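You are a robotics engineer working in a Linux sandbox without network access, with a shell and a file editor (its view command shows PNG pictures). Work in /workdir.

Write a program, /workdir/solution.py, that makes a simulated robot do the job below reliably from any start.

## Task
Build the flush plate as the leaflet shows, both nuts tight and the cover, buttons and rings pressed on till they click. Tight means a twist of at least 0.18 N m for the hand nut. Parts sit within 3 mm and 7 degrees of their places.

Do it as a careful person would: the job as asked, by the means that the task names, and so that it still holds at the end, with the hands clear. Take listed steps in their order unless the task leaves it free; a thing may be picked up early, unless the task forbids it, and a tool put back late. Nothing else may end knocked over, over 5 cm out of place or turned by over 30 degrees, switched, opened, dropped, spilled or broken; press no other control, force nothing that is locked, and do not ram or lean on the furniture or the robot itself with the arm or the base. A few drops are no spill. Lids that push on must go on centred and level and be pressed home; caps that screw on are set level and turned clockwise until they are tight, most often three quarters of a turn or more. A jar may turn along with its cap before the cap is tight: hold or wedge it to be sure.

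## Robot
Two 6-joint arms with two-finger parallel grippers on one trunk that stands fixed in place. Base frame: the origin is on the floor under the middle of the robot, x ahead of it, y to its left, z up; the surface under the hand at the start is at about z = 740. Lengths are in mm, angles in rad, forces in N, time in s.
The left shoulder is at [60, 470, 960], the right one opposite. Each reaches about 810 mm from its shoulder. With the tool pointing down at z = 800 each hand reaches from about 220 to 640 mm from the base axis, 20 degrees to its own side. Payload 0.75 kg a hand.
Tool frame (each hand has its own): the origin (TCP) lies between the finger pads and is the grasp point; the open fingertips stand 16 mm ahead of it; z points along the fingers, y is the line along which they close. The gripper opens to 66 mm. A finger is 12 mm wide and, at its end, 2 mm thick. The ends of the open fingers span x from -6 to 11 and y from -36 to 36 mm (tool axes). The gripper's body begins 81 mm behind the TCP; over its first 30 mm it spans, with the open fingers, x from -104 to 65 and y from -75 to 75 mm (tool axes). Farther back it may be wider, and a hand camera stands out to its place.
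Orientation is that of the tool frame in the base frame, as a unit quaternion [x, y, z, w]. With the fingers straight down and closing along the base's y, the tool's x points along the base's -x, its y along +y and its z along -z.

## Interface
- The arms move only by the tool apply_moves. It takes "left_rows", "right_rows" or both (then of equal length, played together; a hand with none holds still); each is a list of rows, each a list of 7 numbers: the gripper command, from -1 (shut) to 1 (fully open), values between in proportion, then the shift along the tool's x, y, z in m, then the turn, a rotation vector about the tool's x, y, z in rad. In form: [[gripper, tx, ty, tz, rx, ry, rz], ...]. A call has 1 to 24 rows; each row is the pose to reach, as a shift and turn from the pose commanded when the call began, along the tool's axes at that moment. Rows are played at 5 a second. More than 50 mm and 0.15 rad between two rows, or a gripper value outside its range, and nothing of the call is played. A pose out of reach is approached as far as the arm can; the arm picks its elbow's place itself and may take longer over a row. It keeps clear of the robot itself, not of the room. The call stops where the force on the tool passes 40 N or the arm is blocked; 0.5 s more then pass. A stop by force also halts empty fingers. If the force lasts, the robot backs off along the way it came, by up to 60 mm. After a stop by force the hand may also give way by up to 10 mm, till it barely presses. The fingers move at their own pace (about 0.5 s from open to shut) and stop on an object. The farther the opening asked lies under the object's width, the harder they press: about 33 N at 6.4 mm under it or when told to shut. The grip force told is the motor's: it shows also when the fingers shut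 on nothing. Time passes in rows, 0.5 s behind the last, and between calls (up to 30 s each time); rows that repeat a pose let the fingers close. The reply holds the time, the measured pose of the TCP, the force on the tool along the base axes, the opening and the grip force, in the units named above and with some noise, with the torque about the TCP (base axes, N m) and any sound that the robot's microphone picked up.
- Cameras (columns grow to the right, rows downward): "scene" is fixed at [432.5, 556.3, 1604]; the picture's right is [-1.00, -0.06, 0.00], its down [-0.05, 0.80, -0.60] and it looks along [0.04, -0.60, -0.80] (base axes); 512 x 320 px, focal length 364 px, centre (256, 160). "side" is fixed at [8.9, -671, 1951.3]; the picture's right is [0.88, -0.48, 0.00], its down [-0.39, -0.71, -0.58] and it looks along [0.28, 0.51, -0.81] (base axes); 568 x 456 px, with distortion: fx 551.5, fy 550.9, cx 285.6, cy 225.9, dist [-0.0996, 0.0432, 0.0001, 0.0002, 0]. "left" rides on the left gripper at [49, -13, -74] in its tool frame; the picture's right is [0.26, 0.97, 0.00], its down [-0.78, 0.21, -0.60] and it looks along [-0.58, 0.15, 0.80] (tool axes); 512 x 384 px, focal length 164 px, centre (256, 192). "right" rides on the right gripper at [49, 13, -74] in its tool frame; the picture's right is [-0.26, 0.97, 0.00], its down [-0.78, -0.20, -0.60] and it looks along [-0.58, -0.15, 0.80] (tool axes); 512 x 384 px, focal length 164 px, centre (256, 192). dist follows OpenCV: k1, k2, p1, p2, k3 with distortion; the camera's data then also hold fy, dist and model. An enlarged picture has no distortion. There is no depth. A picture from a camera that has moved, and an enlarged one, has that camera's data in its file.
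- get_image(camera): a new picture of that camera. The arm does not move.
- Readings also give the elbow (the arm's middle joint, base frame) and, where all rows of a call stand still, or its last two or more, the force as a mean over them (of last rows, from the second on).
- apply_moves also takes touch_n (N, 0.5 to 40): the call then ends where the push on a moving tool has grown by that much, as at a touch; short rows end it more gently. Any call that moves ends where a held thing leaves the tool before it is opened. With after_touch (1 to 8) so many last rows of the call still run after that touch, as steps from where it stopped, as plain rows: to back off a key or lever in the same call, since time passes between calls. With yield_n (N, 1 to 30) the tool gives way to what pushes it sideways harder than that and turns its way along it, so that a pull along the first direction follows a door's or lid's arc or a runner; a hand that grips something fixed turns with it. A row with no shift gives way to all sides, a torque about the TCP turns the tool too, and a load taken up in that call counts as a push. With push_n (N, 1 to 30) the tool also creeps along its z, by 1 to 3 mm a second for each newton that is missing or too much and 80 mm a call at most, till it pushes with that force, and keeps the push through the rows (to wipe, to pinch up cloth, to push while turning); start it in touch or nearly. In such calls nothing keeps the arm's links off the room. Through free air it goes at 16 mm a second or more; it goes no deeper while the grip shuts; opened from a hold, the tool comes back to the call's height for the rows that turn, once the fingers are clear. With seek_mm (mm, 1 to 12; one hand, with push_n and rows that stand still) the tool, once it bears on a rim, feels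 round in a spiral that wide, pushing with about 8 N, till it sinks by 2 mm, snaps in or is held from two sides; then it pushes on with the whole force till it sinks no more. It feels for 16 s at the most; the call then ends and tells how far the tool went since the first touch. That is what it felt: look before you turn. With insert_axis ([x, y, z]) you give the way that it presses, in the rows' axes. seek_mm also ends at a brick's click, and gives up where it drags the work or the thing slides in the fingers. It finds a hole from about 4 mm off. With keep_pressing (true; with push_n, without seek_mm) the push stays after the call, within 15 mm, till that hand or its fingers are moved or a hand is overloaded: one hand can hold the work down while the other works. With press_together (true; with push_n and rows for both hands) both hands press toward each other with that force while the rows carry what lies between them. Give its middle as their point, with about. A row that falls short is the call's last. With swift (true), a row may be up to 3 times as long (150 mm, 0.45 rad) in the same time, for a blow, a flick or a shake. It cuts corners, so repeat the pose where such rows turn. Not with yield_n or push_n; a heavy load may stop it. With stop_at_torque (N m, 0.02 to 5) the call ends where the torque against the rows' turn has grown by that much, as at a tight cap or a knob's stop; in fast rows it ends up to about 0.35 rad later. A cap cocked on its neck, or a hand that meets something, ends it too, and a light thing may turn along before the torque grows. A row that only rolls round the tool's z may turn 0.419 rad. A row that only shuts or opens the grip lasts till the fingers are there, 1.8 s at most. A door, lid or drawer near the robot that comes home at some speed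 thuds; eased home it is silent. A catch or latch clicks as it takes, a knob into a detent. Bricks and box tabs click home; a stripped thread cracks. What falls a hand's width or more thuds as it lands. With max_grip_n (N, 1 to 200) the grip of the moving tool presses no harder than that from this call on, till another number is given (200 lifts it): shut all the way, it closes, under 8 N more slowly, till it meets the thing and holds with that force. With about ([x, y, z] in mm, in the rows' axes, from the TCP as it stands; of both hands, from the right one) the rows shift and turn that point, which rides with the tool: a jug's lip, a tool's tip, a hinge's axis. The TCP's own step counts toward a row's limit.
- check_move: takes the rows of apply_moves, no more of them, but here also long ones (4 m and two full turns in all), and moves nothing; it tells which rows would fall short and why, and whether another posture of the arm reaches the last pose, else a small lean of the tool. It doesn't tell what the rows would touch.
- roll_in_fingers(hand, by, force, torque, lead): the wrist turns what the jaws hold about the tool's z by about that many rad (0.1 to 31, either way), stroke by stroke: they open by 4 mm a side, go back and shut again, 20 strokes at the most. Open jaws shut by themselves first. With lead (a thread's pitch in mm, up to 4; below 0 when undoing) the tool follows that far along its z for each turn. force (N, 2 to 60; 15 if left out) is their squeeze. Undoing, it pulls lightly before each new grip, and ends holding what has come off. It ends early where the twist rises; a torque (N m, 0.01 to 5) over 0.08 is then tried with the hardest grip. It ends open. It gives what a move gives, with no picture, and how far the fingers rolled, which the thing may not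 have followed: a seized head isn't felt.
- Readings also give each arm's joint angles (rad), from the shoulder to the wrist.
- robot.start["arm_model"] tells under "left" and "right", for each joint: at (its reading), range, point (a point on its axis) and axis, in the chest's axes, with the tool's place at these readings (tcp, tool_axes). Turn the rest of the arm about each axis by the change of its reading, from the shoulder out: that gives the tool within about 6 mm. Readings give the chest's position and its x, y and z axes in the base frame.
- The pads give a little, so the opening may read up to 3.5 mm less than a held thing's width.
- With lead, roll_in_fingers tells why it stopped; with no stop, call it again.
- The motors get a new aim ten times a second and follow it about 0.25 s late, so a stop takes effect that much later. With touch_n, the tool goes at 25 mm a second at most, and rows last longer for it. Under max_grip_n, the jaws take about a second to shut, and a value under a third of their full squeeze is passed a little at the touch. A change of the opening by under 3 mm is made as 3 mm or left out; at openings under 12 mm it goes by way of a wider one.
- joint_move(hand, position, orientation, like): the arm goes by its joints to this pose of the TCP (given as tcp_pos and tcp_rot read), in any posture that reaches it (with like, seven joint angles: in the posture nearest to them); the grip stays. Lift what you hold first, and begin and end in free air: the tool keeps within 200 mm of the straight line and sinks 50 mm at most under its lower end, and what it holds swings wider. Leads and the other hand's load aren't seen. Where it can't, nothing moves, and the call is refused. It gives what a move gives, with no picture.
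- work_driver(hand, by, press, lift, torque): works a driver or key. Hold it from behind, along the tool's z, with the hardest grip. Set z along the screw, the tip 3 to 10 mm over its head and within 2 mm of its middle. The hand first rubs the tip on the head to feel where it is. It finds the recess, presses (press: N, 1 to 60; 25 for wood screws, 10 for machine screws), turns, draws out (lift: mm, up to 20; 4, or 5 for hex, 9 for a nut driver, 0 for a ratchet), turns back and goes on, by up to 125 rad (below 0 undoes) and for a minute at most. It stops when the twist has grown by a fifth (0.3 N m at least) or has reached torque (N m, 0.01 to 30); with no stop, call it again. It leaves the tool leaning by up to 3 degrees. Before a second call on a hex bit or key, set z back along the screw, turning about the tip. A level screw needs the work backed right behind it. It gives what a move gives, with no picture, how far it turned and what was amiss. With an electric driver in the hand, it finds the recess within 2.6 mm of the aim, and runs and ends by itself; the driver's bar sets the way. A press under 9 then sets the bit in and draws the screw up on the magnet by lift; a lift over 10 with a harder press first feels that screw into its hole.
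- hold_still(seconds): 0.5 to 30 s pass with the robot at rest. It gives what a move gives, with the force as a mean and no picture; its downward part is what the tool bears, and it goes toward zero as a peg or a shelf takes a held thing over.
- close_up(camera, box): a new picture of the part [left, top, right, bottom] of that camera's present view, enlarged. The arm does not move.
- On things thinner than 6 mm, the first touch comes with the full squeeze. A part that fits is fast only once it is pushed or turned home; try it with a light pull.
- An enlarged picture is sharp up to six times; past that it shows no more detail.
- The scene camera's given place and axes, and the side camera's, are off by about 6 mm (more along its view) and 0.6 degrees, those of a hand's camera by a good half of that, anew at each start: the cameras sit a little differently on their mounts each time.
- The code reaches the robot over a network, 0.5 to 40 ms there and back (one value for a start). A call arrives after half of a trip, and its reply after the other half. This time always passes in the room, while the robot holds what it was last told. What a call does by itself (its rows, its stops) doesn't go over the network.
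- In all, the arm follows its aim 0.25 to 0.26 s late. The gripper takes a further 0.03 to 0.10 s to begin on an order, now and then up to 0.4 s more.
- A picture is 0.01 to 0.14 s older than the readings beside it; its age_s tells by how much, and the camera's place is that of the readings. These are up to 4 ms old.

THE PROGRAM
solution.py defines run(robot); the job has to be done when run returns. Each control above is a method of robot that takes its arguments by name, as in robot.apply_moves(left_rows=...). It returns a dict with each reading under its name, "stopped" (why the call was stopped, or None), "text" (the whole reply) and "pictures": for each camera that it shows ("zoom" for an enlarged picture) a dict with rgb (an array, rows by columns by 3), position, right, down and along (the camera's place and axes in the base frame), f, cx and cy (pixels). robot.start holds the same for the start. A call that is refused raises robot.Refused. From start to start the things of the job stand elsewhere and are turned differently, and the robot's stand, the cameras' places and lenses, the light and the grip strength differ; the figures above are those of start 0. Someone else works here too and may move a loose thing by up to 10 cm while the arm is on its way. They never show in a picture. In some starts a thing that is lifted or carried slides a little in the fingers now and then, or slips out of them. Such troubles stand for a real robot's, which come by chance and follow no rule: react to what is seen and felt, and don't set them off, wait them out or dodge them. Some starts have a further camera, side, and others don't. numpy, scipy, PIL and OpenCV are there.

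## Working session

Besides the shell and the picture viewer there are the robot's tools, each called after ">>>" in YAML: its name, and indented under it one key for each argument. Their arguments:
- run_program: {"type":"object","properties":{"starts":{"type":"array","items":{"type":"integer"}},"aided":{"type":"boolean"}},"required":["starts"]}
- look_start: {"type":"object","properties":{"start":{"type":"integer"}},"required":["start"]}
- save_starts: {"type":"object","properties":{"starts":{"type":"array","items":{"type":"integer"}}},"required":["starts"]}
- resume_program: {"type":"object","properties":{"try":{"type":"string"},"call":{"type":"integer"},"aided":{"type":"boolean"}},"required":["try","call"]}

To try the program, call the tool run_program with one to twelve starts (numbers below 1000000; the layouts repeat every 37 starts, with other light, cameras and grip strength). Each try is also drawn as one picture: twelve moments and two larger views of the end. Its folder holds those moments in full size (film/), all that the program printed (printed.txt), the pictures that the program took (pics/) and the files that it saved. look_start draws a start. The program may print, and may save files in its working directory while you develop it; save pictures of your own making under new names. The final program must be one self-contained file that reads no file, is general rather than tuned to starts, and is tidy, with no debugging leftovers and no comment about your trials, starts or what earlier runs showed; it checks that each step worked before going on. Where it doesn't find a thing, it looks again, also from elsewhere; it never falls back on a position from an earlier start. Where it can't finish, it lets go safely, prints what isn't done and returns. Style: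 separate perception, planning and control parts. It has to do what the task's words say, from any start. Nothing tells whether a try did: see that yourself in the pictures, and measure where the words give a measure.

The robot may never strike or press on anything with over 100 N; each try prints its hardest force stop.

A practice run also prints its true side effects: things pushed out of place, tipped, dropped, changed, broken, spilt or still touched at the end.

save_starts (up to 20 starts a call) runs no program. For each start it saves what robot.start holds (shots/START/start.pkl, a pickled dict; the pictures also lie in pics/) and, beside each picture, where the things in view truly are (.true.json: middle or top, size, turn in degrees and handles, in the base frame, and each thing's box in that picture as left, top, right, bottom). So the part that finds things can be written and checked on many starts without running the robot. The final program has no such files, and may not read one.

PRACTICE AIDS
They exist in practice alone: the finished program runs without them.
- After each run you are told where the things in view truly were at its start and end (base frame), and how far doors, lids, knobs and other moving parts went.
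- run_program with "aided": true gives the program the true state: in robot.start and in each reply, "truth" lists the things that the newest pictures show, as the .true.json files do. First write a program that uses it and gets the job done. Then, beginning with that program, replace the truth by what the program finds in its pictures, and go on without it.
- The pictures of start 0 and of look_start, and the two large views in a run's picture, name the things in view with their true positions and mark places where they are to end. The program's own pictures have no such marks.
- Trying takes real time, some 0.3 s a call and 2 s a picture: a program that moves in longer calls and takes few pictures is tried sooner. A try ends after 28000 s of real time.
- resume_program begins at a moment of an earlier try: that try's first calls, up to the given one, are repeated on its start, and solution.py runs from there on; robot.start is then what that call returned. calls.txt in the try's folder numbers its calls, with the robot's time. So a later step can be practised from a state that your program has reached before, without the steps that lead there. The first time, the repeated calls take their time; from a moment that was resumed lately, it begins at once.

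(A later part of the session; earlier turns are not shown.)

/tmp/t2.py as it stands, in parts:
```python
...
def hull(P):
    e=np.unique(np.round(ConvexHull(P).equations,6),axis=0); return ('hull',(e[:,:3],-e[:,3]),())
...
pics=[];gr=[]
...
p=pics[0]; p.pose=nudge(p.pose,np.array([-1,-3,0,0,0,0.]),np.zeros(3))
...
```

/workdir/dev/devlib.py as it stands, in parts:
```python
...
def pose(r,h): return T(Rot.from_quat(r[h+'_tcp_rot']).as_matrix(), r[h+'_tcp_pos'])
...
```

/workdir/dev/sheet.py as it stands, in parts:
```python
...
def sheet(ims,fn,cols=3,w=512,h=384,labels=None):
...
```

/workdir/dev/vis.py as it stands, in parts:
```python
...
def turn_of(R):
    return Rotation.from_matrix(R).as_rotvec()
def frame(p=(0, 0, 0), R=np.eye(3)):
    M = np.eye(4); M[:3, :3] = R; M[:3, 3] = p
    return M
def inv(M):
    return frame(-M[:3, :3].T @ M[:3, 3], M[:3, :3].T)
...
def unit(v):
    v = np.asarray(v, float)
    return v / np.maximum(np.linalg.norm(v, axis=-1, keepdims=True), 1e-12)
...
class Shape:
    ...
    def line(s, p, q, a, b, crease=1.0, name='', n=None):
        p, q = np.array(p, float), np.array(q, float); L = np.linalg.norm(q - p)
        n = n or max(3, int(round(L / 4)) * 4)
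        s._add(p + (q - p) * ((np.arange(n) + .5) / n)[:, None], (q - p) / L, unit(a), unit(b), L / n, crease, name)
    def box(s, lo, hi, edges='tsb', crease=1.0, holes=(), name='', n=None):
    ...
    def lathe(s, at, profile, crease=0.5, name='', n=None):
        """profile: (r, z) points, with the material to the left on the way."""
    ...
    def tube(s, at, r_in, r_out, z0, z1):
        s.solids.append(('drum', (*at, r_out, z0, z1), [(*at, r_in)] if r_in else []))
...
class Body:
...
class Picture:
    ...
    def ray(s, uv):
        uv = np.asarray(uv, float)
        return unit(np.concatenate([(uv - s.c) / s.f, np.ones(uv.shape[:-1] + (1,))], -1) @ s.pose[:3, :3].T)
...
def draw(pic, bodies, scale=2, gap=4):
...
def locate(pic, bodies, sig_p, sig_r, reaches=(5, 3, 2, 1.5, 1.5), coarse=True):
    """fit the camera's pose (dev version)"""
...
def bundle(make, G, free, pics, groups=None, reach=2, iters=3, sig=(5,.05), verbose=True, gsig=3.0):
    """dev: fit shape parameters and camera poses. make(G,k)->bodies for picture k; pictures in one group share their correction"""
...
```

View /tmp/a.png

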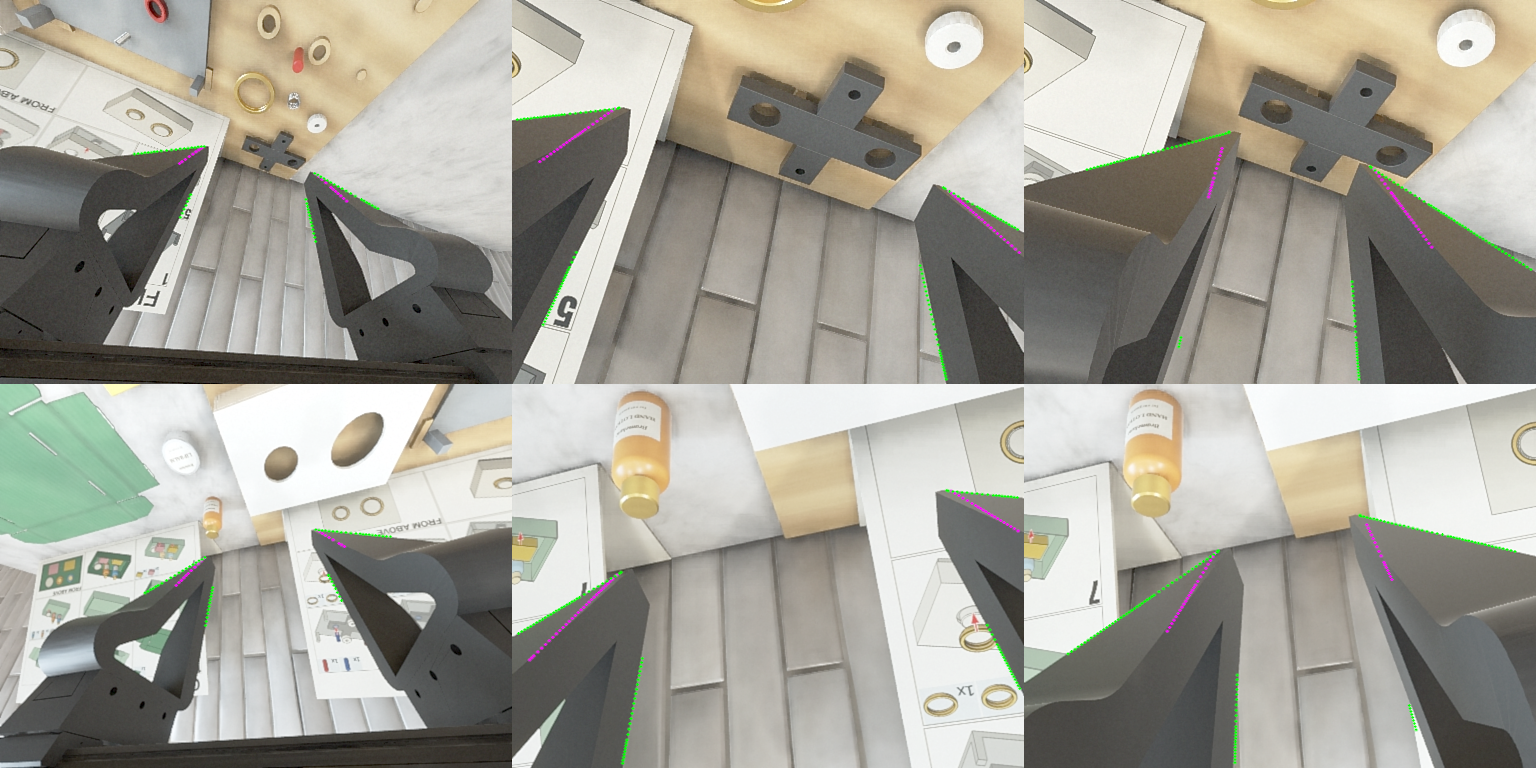

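```bash
cd /workdir; cat > /tmp/t3.py <<'EOF'
exec(open('/tmp/t2.py').read().split("p=pics[0]; p.pose")[0])
ims=[]
for k,c in [(1,(112,125)),(1,(418,200)),(7,(205,150)),(7,(335,185)),(11,(280,165))]:
    im=pics[k].rgb[c[1]-40:c[1]+40,c[0]-40:c[0]+40]; im=(255*np.clip(im/140.,0,1)**0.7).astype('uint8')
    ims.append(cv2.resize(im,None,fx=4,fy=4,interpolation=cv2.INTER_CUBIC))
cv2.imwrite('/tmp/a.png',np.hstack(ims)[...,::-1])
EOF
python3 /tmp/t3.py >/dev/null
```

```text
(no output)
```

View /tmp/a.png

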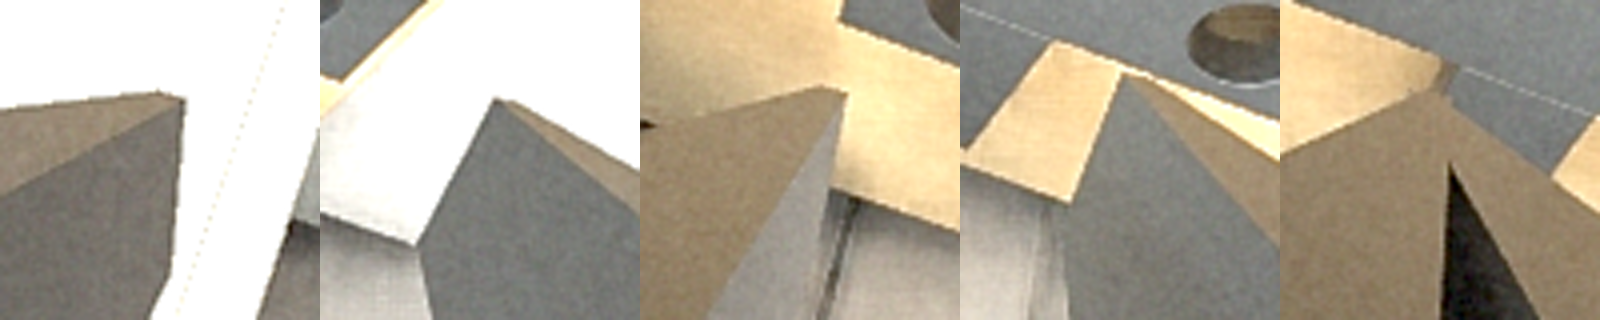

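```bash
cd /workdir; cat > /tmp/t3.py <<'EOF'
exec(open('/tmp/t2.py').read().split("p=pics[0]; p.pose")[0])
def tri(obs):
    A=0;b=0
    for k,sg,uv in obs:
        p=pics[k]; d=p.ray(np.array(uv)-.5); o=p.pose[:3,3]-[0,sg*p.gap/2,0]; M=np.eye(3)-np.outer(d,d); A=A+M; b=b+M@o
    return np.linalg.solve(A,b)
print(tri([(1,-1,(118.5,109.75)),(7,-1,(217,133.25))]), tri([(1,1,(422.25,184.5)),(7,1,(335.75,163.25))]), tri([(1,1,(402,221.5)),(7,1,(323,195.75))]))
def fingers(G,gap):
    s=Shape(); Lz=40
    for sg in (-1,1):
        f=lambda x,y,z:np.array([x,sg*(gap/2+y),z])
        t=[f(G['x1'],G['pad'],G['z']),f(G['x1'],G['th'],G['z']),f(G['x0'],G['th'],G['z']),f(G['x0'],G['pad'],G['z'])]
        b=[f(G['X1'],G['PAD'],16-Lz),f(G['X1'],G['TH'],16-Lz),f(G['X0'],G['TH'],16-Lz),f(G['X0'],G['PAD'],16-Lz)]
        c=np.mean(t+b,0); N=[]
        for i in range(4):
            n=unit(np.cross(t[(i+1)%4]-t[i],b[i]-t[i])); N.append(n*np.sign(n@(t[i]-c)))
        for i in range(4):
            s.line(t[i],t[(i+1)%4],N[i],Z,.5,n=16); s.line(t[i],b[i],N[i-1],N[i],.5,n=64)
        s.solids.append(hull(np.array(t+b)))
    return s
G=dict(pad=-1,x1=6,x0=-6,th=1,X1=15,X0=-14,TH=14,PAD=2,z=16)
make=lambda G,k:[Body(fingers(G,pics[k].gap),np.eye(4))]
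import itertools
for g in (0,1):
    k=gr.index(g); locate(pics[k],make(G,k),3,.005)
    for p,x in zip(pics,gr):
        if x==g: p.pose=pics[k].pose.copy()
for reach in (14,10,6,3,2): G=bundle(make,G,['x1','th','X1','X0','TH','pad','PAD'],pics,gr,reach=reach,sig=(3,.005))
for g in (0,1):
    p=pics[gr.index(g)]; print(p.pose[:3,3]-p.nom[:3,3],np.degrees(turn_of(p.pose[:3,:3]@p.nom[:3,:3].T)))
gm=lambda im: (255*(im/255.)**0.6).astype('uint8')
sheet([gm(draw(pics[k],make(G,k),scale=1)[60:]) for k in (1,7,19)],'/tmp/a.png',cols=3,h=324)
EOF
python3 /tmp/t3.py | tail -8
```

```text
[ 6.25  1.7  20.64] [ 6.43  1.5  19.93] [-3.65  2.06 21.61]
rms 1.07 inl 0.66 x1=4.30(0.07) th=1.09(0.07) X1=12.54(0.16) X0=-19.04(0.21) TH=18.82(0.10) pad=-0.07(0.02) PAD=3.62(0.03)
rms 0.77 inl 0.73 x1=4.15(0.07) th=1.36(0.07) X1=12.46(0.17) X0=-19.34(0.22) TH=19.11(0.10) pad=-0.07(0.02) PAD=3.75(0.03)
rms 0.47 inl 0.80 x1=4.06(0.06) th=1.52(0.07) X1=12.18(0.17) X0=-19.79(0.22) TH=19.49(0.11) pad=-0.08(0.02) PAD=3.86(0.04)
rms 0.26 inl 0.86 x1=3.99(0.07) th=1.61(0.07) X1=11.93(0.17) X0=-20.14(0.23) TH=19.94(0.12) pad=-0.10(0.02) PAD=3.94(0.04)
rms 0.20 inl 0.89 x1=3.96(0.07) th=1.67(0.08) X1=11.87(0.17) X0=-20.22(0.23) TH=20.02(0.12) pad=-0.11(0.03) PAD=3.95(0.04)
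[-1.52 -1.6  -4.41] [ 0.09 -0.41 -0.02]
[-0.29 -1.34 -4.8 ] [ 0.12 -0.38  0.44]
```

View /tmp/a.png

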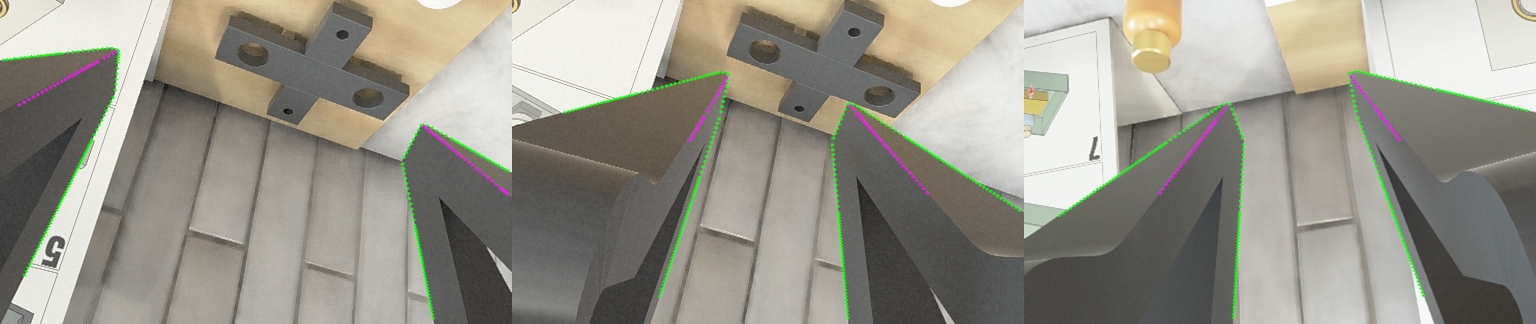

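```bash
cd /workdir; cat > dev/fing.py <<'EOF'
from vis import *
from scipy.spatial import ConvexHull
def hull(P):
    e=np.unique(np.round(ConvexHull(P).equations,6),axis=0); return ('hull',(e[:,:3],-e[:,3]),())
GF=dict(pad=-.1,x1=5,x0=-5,th=1.7,X1=12.9,X0=-19.2,TH=20,PAD=3.95,z=16)
def fingers(G,gap,occl=False):
    s=Shape(); Lz=40
    for sg in (-1,1):
        f=lambda x,y,z:np.array([x,sg*(gap/2+y),z])
        t=[f(G['x1'],G['pad'],G['z']),f(G['x1'],G['th'],G['z']),f(G['x0'],G['th'],G['z']),f(G['x0'],G['pad'],G['z'])]
        b=[f(G['X1'],G['PAD'],G['z']-Lz),f(G['X1'],G['TH'],G['z']-Lz),f(G['X0'],G['TH'],G['z']-Lz),f(G['X0'],G['PAD'],G['z']-Lz)]
        c=np.mean(t+b,0); N=[]
        for i in range(4):
            n=unit(np.cross(t[(i+1)%4]-t[i],b[i]-t[i])); N.append(n*np.sign(n@(t[i]-c)))
        for i in range(4):
            s.line(t[i],t[(i+1)%4],N[i],Z,.5,n=16); s.line(t[i],b[i],N[i-1],N[i],.5,n=64)
        s.solids.append(hull(np.array(t+b)))
        if occl:
            s.solids.append(hull(np.array(b+[f(x,y,z) for x,z in ((24,-48),(-32,-60),(24,-85),(-32,-85)) for y in (5,36)])))
    return s
EOF
cat > /tmp/t4.py <<'EOF'
import sys,pickle; sys.path.insert(0,'/workdir/dev')
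from fing import *; from devlib import pose
np.set_printoptions(precision=2,suppress=True,linewidth=200)
for h in ('left','right'):
  A=[]
  for s in range(12):
    d=pickle.load(open(f'/workdir/shots/{s}/start.pkl','rb')); p=Picture(d['pictures'][h]); p.pose=inv(pose(d,h))@p.told; n=p.pose.copy()
    r=locate(p,[Body(fingers(GF,d[h+'_finger_gap']),np.eye(4))],3,.005,reaches=(3,2,1.5,1,1))
    e=np.r_[p.pose[:3,3]-n[:3,3],np.degrees(turn_of(p.pose[:3,:3]@n[:3,:3].T))]; A.append(e)
    print(h,s,n[:3,3],p.f,p.c,e,'%.2f'%r['inl'])
  print(np.mean(A,0),np.std(A,0))
EOF
python3 /tmp/t4.py
```

```text
left 0 [ 49.28 -13.76 -74.01] 164.3 [255.5 191.5] [-4.93  2.51  1.73 -0.06 -0.03  0.07] 0.78
left 1 [ 49.64 -13.4  -73.97] 164.3 [255.5 191.5] [-0.71  3.05  1.12  0.14  0.   -0.29] 0.91
left 2 [ 48.98 -13.5  -73.93] 164.3 [255.5 191.5] [-1.11 -1.67 -4.25  0.01 -0.1  -0.01] 0.93
left 3 [ 49.32 -11.91 -74.01] 164.3 [255.5 191.5] [-2.57 -0.98 -2.14 -0.14 -0.    0.21] 0.83
left 4 [ 47.44 -12.45 -74.06] 164.3 [255.5 191.5] [-2.68 -1.03 -0.03  0.05 -0.08 -0.11] 0.95
left 5 [ 49.01 -11.86 -73.74] 164.3 [255.5 191.5] [-6.15 -2.46  2.91 -0.2  -0.06  0.51] 0.70
left 6 [ 49.59 -13.06 -74.  ] 164.3 [255.5 191.5] [-1.89 -1.38  6.41 -0.06 -0.03  0.2 ] 0.92
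left 7 [ 49.92 -12.65 -74.33] 164.3 [255.5 191.5] [-2.31 -0.98 -5.45 -0.   -0.09 -0.  ] 0.89
left 8 [ 48.42 -12.15 -74.  ] 164.3 [255.5 191.5] [ 1.34 -5.6  -3.53  0.03  0.01  0.1 ] 0.88
left 9 [ 49.29 -13.35 -74.2 ] 164.3 [255.5 191.5] [-2.75  0.94  0.67  0.05 -0.09 -0.12] 0.84
left 10 [ 47.64 -11.75 -74.09] 164.3 [255.5 191.5] [-2.38 -4.23 -0.62  0.04 -0.06  0.06] 0.90
left 11 [ 49.74 -13.2  -74.01] 164.3 [255.5 191.5] [-6.04  2.38  1.77 -0.05 -0.09  0.03] 0.93
[-2.68 -0.79 -0.12 -0.01 -0.05  0.05] [2.08 2.54 3.19 0.09 0.04 0.19]
right 0 [ 48.76  12.56 -73.54] 164.3 [255.5 191.5] [-2.7   1.8  -0.65 -0.07 -0.06  0.03] 0.92
right 1 [ 49.21  12.66 -73.54] 164.3 [255.5 191.5] [-1.56  2.54 -2.98 -0.02 -0.   -0.03] 0.93
right 2 [ 48.73  12.66 -73.6 ] 164.3 [255.5 191.5] [ 0.2  -2.03 -4.41 -0.11 -0.03  0.26] 0.94
right 3 [ 48.69  13.31 -73.97] 164.3 [255.5 191.5] [-2.77  1.51  0.13  0.02 -0.06 -0.05] 0.94
right 4 [ 48.11  13.26 -73.71] 164.3 [255.5 191.5] [-4.45  2.97 -2.45  0.05 -0.09 -0.18] 0.88
right 5 [ 48.76  13.45 -73.55] 164.3 [255.5 191.5] [-7.19 -2.66  6.65  0.04  0.02 -0.08] 0.94
right 6 [ 48.99  12.6  -73.97] 164.3 [255.5 191.5] [-2.76 -1.53 -1.25 -0.09 -0.07  0.16] 0.94
right 7 [ 49.36  12.85 -73.74] 164.3 [255.5 191.5] [-0.98  0.54 -3.17  0.02 -0.08  0.  ] 0.92
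right 8 [ 48.51  13.4  -73.68] 164.3 [255.5 191.5] [ 0.27  1.13 -0.67 -0.11  0.03  0.11] 0.95
right 9 [ 48.81  12.61 -73.67] 164.3 [255.5 191.5] [-3.7   3.23  2.3  -0.03 -0.03 -0.1 ] 0.94
right 10 [ 48.09  13.1  -73.78] 164.3 [255.5 191.5] [-5.78 -0.56  3.09 -0.03 -0.07  0.09] 0.93
right 11 [ 49.06  12.91 -73.47] 164.3 [255.5 191.5] [-0.06  1.23  0.78 -0.02 -0.08  0.01] 0.93
[-2.62  0.68 -0.22 -0.03 -0.04  0.02] [2.28 1.88 2.97 0.05 0.04 0.11]
```

```bash
cd /workdir
sed -i "s/^GF=.*/GF=dict(pad=-.1,x1=7.6,x0=-2.4,th=1.7,X1=15.5,X0=-16.6,TH=20,PAD=3.95,z=16)/; s/((24,-48),(-32,-60),(24,-85),(-32,-85))/((27,-48),(-30,-60),(27,-85),(-30,-85))/" dev/fing.py
cat > dev/geo.py <<'EOF'
from fing import *
GP=dict(t=6,px0=51,px1=61,py0=84,py1=94,ph=41,sy=42,sr=10.,si=6.5,sz=14,sc=1,ux=42,uz=30,ur=3,hx=61,hy=94,z0=0,
  bx0=-160,bx1=220,by0=-340,by1=320,bt=9,lx=104,lz=1,ly0=-280,ly1=140,ls=.36,
  cx=24,cy=-234,chx=65,chy=98,ch=37,ct=3,cR=26,cr=20,cY=42,cyy=42,
  kx=135,ky=240,kz=10,kt=10,kL=64,kW=16,kl=54,kw=13,kR=11,kr=3.6,kY=42,kX=42)
def plate(G):
    s=Shape()
    s.box((-G['hx'],-G['hy'],0),(G['hx'],G['hy'],G['t']),'t',name='plate',n=64)
    for a in (-1,1):
        for b in (-1,1):
            x=sorted([a*G['px0'],a*G['px1']]); y=sorted([b*G['py0'],b*G['py1']])
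            s.box((x[0],y[0],G['t']),(x[1],y[1],G['ph']),'ts',name='post',n=16)
        c=G['sc']
        s.lathe((0,a*G['sy']),[(G['sr']+5,G['t']),(G['sr'],G['t']),(G['sr'],G['sz']-c),(G['sr']-c,G['sz']),(G['si']+c,G['sz']),(G['si'],G['sz']-c),(G['si'],G['t'])],name='sock',n=64)
        s.tube((0,a*G['sy']),G['si'],G['sr'],G['t'],G['sz'])
        s.lathe((a*G['ux'],0),[(G['ur'],G['t']),(G['ur'],G['uz']),(0,G['uz'])],name='stud',n=32); s.tube((a*G['ux'],0),0,G['ur'],G['t'],G['uz'])
    return s
def board(G):
    s=Shape()
    s.box((G['bx0'],G['by0'],-G['bt']),(G['bx1'],G['by1'],G['z0']),'t',name='board',n=256)
    n=unit([-1,0,G['ls']]); f=lambda y,z:(G['lx']+G['ls']*z,y,z)
    s.line(f(G['ly0'],G['lz']),f(G['ly1'],G['lz']),n,-Z,n=256)
    s.line(f(G['ly0'],G['lz']),f(G['ly0'],290),n,-Y,n=128); s.line(f(G['ly1'],G['lz']),f(G['ly1'],290),n,Y,n=128)
    s.solids.append(hull(np.array([f(y,z) for y in (G['ly0'],G['ly1']) for z in (0,296)]+[(215,y,0) for y in (G['ly0'],G['ly1'])])))
    return s
def cover(G):
    s=Shape(); H=G['ch']
    s.box((-G['chx'],-G['chy'],0),(G['chx'],G['chy'],H),'tsb',name='cover',n=64)
    for y,r in ((G['cY'],G['cR']),(-G['cyy'],G['cr'])):
        s.lathe((0,y),[(r+5,H),(r,H),(r,H-G['ct']),(r+5,H-G['ct'])],1,name='hole',n=128)
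    s.solids=[]; s.box((-G['chx'],-G['chy'],H-G['ct']),(G['chx'],G['chy'],H),'',holes=[(0,G['cY'],G['cR']),(0,-G['cyy'],G['cr'])])
    for a in (-1,1):
        x=sorted([a*G['chx'],a*(G['chx']-3)]); s.box((x[0],-G['chy'],0),(x[1],G['chy'],H),'')
        y=sorted([a*G['chy'],a*(G['chy']-3)]); s.box((-G['chx'],y[0],0),(G['chx'],y[1],H),'')
    return s
def brace(G):
    s=Shape(); L,W,l,w,t=G['kL'],G['kW'],G['kl'],G['kw'],G['kt']
    q=[(l,-w),(l,w),(W,w),(W,L)]; q=q+[(-x,y) for x,y in q[:0:-1]]; q=q+[(-l,-w),(-W,-w),(-W,-L),(W,-L),(W,-w)]
    for i in range(12):
        a,b,c=[np.array([*q[(i+k)%12],0.]) for k in range(3)]; n=np.cross(unit(b-a),Z); m=np.cross(unit(c-b),Z)
        s.line(a+t*Z,b+t*Z,n,Z,.5,n=32); s.line(a,b,n,-Z,.5,n=32); s.line(b,b+t*Z,n,m,.5,n=8)
    H=[(0,a*G['kY'],G['kR']) for a in (-1,1)]; h=[(a*G['kX'],0,G['kr']) for a in (-1,1)]
    for x,y,r in H+h: s.lathe((x,y),[(r+2,t),(r,t),(r,0),(r+2,0)],.7,n=64)
    s.box((-W,-L,0),(W,L,t),'',holes=H); s.box((-l,-w,0),(l,w,t),'',holes=h)
    return s
def world(G,o):
    o=np.array(o,float)
    return [Body(plate(G),frame(o)),Body(board(G),frame(o)),Body(cover(G),frame(o+[G['cx'],G['cy'],0])),Body(brace(G),frame(o+[G['kx'],G['ky'],G['kz']]))]
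EOF
cat > /tmp/t5.py <<'EOF'
import sys,pickle,time; sys.path.insert(0,'/workdir/dev')
from geo import *; from devlib import pose; from sheet import sheet
np.set_printoptions(precision=2,suppress=True,linewidth=200)
G=dict(GP); out=[]
for run,o in (('005_start0',(472,-35,749)),('005_start6',(472,15,749))):
    L=pickle.load(open(f'/workdir/runs/{run}/log.pkl','rb')); d=L[0][2]; W=world(G,o); F=fingers(GF,66,True); mount={}
    for h in ('left','right'):
        p=Picture(d['pictures'][h]); p.pose=inv(pose(d,h))@p.told; locate(p,[Body(fingers(GF,66),np.eye(4))],3,.005,reaches=(3,2,1.5,1,1)); mount[h]=p.pose
    for k,kw,r,t in L[1:]:
        if k=='apply_moves': last=r
        if k=='get_image':
            h=t[1]; p=Picture(r['pictures'][h]); t0=time.time()
            class FB:
                shape=F; use=False
                def __init__(s,p,m): s.p=p; s.m=m
                pose=property(lambda s:s.p.pose@inv(s.m))
            res=locate(p,W+[FB(p,mount[h])],6,.04)
            print(run,h,'%.2f %.2f %.1fs'%(res['inl'],res['rms'],time.time()-t0),p.pose[:3,3]-p.told[:3,3],np.degrees(turn_of(p.pose[:3,:3]@p.told[:3,:3].T)),(inv(pose(last,h))@p.told)[:3,3]) if len(out)%8==0 else 0
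            out.append(dict(run=run,h=h,o=o,mount=mount[h],last={k:v for k,v in last.items() if k not in('truth','pictures')},pics=[r['pictures'][h]],pose=p.pose,inl=res['inl'],model=d['arm_model'],cmd=t[2]))
        if k=='close_up': out[-1]['pics'].append(r['pictures']['zoom'])
print(np.array([x['inl'] for x in out]))
pickle.dump(out,open('/tmp/views.pkl','wb'))
EOF
python3 /tmp/t5.py
cat > /tmp/t6.py <<'EOF'
import sys,pickle,time; sys.path.insert(0,'/workdir/dev')
from geo import *; from sheet import sheet
np.set_printoptions(precision=2,suppress=True,linewidth=200)
V=pickle.load(open('/tmp/views.pkl','rb')); G=dict(GP); F=fingers(GF,66,True)
pics=[];gr=[]
use=[v for v in V[::2] if v['inl']>.4]
for g,v in enumerate(use):
    for d in v['pics'][1:]:
        p=Picture(d); p.pose=frame(-np.array(v['o']))@v['pose']; p.key=0; p.v=v; pics.append(p); gr.append(g)
def make(G,k): return world(G,(0,0,0))
free=[k for k in G if k not in ('hx','hy','z0','bt','kz')]
for reach in (6,4,2.5): G=bundle(make,G,free,pics,gr,reach=reach,iters=2,verbose=reach<3)
pickle.dump(G,open('/tmp/G.pkl','wb'))
EOF
time python3 /tmp/t6.py
```

```text
005_start0 left 0.64 0.22 0.2s [8.69 7.13 0.23] [1.54 2.63 0.27] [ 49.04 -13.72 -74.29]
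005_start0 left 0.59 0.22 0.2s [ 6.82  7.13 -2.52] [ 0.41  1.26 -0.47] [ 48.23 -13.78 -73.52]
005_start0 right 0.48 0.20 0.2s [-0.84  0.49  1.31] [-1.76 -0.63  0.93] [ 49.19  12.66 -74.04]
005_start0 right 0.52 0.22 0.2s [ 0.57 -1.6   1.32] [-1.61 -0.1   1.52] [ 49.17  12.74 -73.98]
005_start6 left 0.57 0.23 0.2s [ 1.1   0.71 -2.4 ] [-0.89  1.75 -0.25] [ 49.6  -13.56 -73.72]
005_start6 left 0.66 0.19 0.2s [-1.99  3.56 -5.94] [-1.2   0.9  -0.56] [ 48.9  -13.97 -74.05]
005_start6 right 0.53 0.23 0.2s [ 4.07 -2.18  1.71] [-2.39  0.03  2.73] [ 49.24  12.6  -73.92]
005_start6 right 0.61 0.21 0.2s [ 7.54 -7.96  0.9 ] [-1.39  0.5   3.13] [ 49.18  13.07 -73.77]
[0.64 0.61 0.57 0.59 0.6  0.62 0.6  0.62 0.59 0.6  0.57 0.54 0.48 0.57 0.63 0.6  0.48 0.42 0.53 0.51 0.58 0.54 0.54 0.57 0.52 0.51 0.54 0.57 0.54 0.48 0.44 0.52 0.57 0.58 0.63 0.61 0.68 0.57 0.56
 0.58 0.66 0.64 0.63 0.65 0.65 0.62 0.65 0.68 0.53 0.58 0.66 0.64 0.58 0.59 0.6  0.61 0.61 0.62 0.6  0.59 0.53 0.66 0.63 0.64]
rms 0.26 inl 0.85 t=7.43(0.06) px0=51.23(0.02) px1=61.13(0.02) py0=84.46(0.02) py1=94.15(0.02) ph=41.02(0.07) sy=42.16(0.01) sr=9.98(0.01) si=6.32(0.02) sz=17.19(0.07) sc=-0.02(0.01) ux=42.14(0.03) uz=33.04(0.10) ur=2.96(0.02) bx0=-160.23(0.05) bx1=220.00(0.25) by0=-340.32(0.22) by1=320.35(0.22) lx=103.46(0.14) lz=4.30(0.12) ly0=-274.04(0.60) ly1=140.75(0.06) ls=0.25(0.00) cx=24.32(0.06) cy=-235.16(0.15) chx=65.30(0.04) chy=98.51(0.14) ch=36.80(0.05) ct=4.63(0.07) cR=27.05(0.05) cr=20.98(0.07) cY=42.32(0.14) cyy=42.33(0.17) kx=135.99(0.12) ky=241.33(0.12) kt=9.46(0.05) kL=64.23(0.09) kW=16.07(0.05) kl=54.14(0.09) kw=12.97(0.05) kR=10.57(0.04) kr=3.50(0.10) kY=42.26(0.09) kX=42.13(0.16)
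real	0m14.731s
user	0m16.564s
sys	0m0.736s
```

```bash
cd /workdir; python3 - <<'EOF'
import re
s=open('/workdir/dev/geo.py').read()
s=s.replace("t=6,","t=7,").replace("si=6.5,sz=14,sc=1","si=6.3,sz=17,sc=.7").replace("uz=30","uz=33").replace("lx=104,lz=1,ly0=-280,ly1=140,ls=.36","lx=103.3,lz=2,ly0=-280,ly1=140,ls=.26").replace("ct=3,cR=26,cr=20","ct=4,cR=27,cr=21").replace("kR=11,kr=3.6","kR=10.5,kr=3.5")
s+='''
def part(kind,G):
    s=Shape(); g=lambda k:G[kind+k]
    if kind=='rod':
        r,h,c=g('r'),g('h'),g('c'); s.lathe((0,0),[(0,0),(r-c,0),(r,c),(r,h-c),(r-c,h),(0,h)],n=64); s.tube((0,0),0,r,0,h)
    if kind=='spring':
        r,h,i=g('r'),g('h'),g('i'); s.lathe((0,0),[(i,h/2),(i,0),(r,0),(r,h),(i,h),(i,h/2)],0,n=64); s.tube((0,0),i,r,0,h)
    if kind=='nut':
        r,h,c,a,z,i=g('r'),g('h'),g('c'),g('a'),g('z'),g('i'); s.lathe((0,0),[(0,0),(a,0),(a,z),(r-c,z),(r,z+c),(r,h-c),(r-c,h),(i+c,h),(i,h-c),(i,0)],n=128); s.tube((0,0),i,r,z,h); s.tube((0,0),i,a,0,z)
    if kind in('B','b'):
        r,h,c,a,z=g('r'),g('h'),g('c'),g('a'),g('z'); s.lathe((0,0),[(0,0),(a,0),(a,z),(r-c,z),(r,z+c),(r,h-c),(r-c,h),(0,h)],n=128); s.tube((0,0),0,r,z,h); s.tube((0,0),0,a,0,z)
    if kind in('R','r'):
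        r,h,c,a,z,i=g('r'),g('h'),g('c'),g('a'),g('z'),g('i'); s.lathe((0,0),[(i,h/2),(i,c),(i+c,0),(a-c,0),(a,c),(a,z),(r-c,z),(r,z+c),(r,h-c),(r-c,h),(i+c,h),(i,h-c),(i,h/2)],n=256); s.tube((0,0),i,r,z,h); s.tube((0,0),i,a,0,z)
    return s
GS=dict(rodr=6,rodh=34,rodc=1,springr=9,springh=14,springi=7.4,nutr=13.3,nuth=17,nutc=1,nuta=8,nutz=6,nuti=3.2,Br=23,Bh=24,Bc=1,Ba=10,Bz=10,br=17,bh=24,bc=1,ba=10,bz=10,Rr=29,Rh=11,Rc=1,Ra=26.5,Rz=5,Ri=24,rr=23,rh=11,rc=1,ra=20.5,rz=5,ri=18)
KIND={'red push rod':'rod','blue push rod':'rod','return spring':'spring','hand nut':'nut','large flush button':'B','small flush button':'b','large trim ring':'R','small trim ring':'r'}
'''
open('/workdir/dev/geo.py','w').write(s)
EOF
cat > /tmp/t7.py <<'EOF'
import sys,pickle,time; sys.path.insert(0,'/workdir/dev')
from geo import *; from devlib import pose; from sheet import sheet
np.set_printoptions(precision=2,suppress=True,linewidth=200)
L=pickle.load(open(f'/workdir/runs/006_start2/log.pkl','rb')); d=L[0][2]; W=world(GP,(422,65,749)); F=fingers(GF,66,True); mount={}
for h in ('left','right'):
    p=Picture(d['pictures'][h]); p.pose=inv(pose(d,h))@p.told; locate(p,[Body(fingers(GF,66),np.eye(4))],3,.005,reaches=(3,2,1.5,1,1)); mount[h]=p.pose
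class FB:
    shape=F; use=False
    def __init__(s,p,m): s.p=p; s.m=m
    pose=property(lambda s:s.p.pose@inv(s.m))
V=[]
for k,kw,r,t in L[1:]:
    if t[0] in KIND and k=='get_image':
        h=t[1]; p=Picture(r['pictures'][h]); res=locate(p,W+[FB(p,mount[h])],6,.04); tr=[x for x in r['truth'] if x['name']==t[0]]
        if not tr: p=None; continue
        c=min(tr,key=lambda x:np.linalg.norm(np.array(x['centre'][:2])-t[2][:2,3]))['centre']
    if t[0] in KIND and k=='close_up' and p is not None:
        z=Picture(r['pictures']['zoom']); z.pose=p.pose.copy(); z.kind=KIND[t[0]]; z.key=(z.kind,tuple(c)); z.at=np.array([c[0],c[1],749.]); V.append(z)
        r2=locate(z,[Body(part(z.kind,GS),frame(z.at))],1,.002,reaches=(5,3,2)); print(t[0],'%.2f %.2f'%(res['inl'],r2['inl']),z.pose[:3,3]-p.pose[:3,3])
G=dict(GS); ims=[]
for kind,free in (('rod','rh'),('nut','rhzi'),('spring','rh'),('B','rhaz'),('b','rhaz'),('r','rhazi'),('R','rhazi')):
    P=[z for z in V if z.kind==kind]; make=lambda G,k:[Body(part(kind,G),frame(P[k].at))]
    for reach in (4,2.5): G=bundle(make,G,[kind+f for f in free],P,reach=reach,sig=(.5,.002),verbose=reach<3,gsig=.5)
    if kind not in'bR': ims.append(draw(P[1],make(G,1),1,gap=7))
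ims.append(draw(P[0],make(G,0),1,gap=7))
sheet(ims,'/tmp/a.png')
EOF
python3 /tmp/t7.py
```

```text
red push rod 0.67 0.82 [-0.58 -0.4  -1.02]
red push rod 0.70 0.79 [ 0.2  -0.78 -0.19]
return spring 0.73 0.34 [ 0.52 -0.16 -0.05]
return spring 0.72 0.29 [-0.46 -0.29  1.12]
blue push rod 0.71 0.90 [ 0.78  0.03 -0.32]
blue push rod 0.75 0.93 [-0.05 -0.02  0.03]
return spring 0.68 0.28 [-0.66  0.68 -0.58]
return spring 0.80 0.31 [ 0.11 -0.02  0.81]
hand nut 0.69 0.55 [ 1.89 -1.88 -8.75]
hand nut 0.70 0.18 [ 0.91 -0.39 -0.16]
hand nut 0.75 0.18 [-0.25  0.22 -0.84]
hand nut 0.67 0.18 [-0.05  0.16 -0.7 ]
large trim ring 0.73 0.30 [ 1.21 -2.48 -0.31]
large trim ring 0.71 0.33 [ 0.91 -2.02 -0.36]
large flush button 0.55 0.49 [ 0.23  0.54 -0.39]
large flush button 0.70 0.35 [-1.29 -2.29  0.13]
small flush button 0.63 0.49 [-0.15  0.52  0.  ]
small flush button 0.70 0.36 [-1.79 -2.16  0.39]
small trim ring 0.67 0.30 [2.27 1.38 1.18]
small trim ring 0.60 0.18 [-0.82  0.54 -0.75]
rms 0.19 inl 0.96 rodr=5.99(0.01) rodh=34.09(0.07)
rms 0.33 inl 0.74 nutr=13.88(0.02) nuth=16.22(0.30) nutz=5.10(0.31) nuti=3.35(0.02)
rms 0.50 inl 0.47 springr=8.71(0.02) springh=14.11(0.07)
rms 0.23 inl 0.90 Br=23.30(0.05) Bh=23.21(0.13) Ba=10.09(0.18) Bz=9.88(0.13)
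rms 0.22 inl 0.85 br=17.28(0.04) bh=23.11(0.07) ba=10.22(0.05) bz=9.85(0.07)
rms 0.39 inl 0.59 rr=23.23(0.09) rh=11.18(0.10) ra=20.39(0.10) rz=4.81(0.10) ri=18.46(0.14)
rms 0.36 inl 0.70 Rr=29.35(0.06) Rh=11.07(0.03) Ra=26.75(0.07) Rz=4.76(0.05) Ri=23.58(0.05)
```

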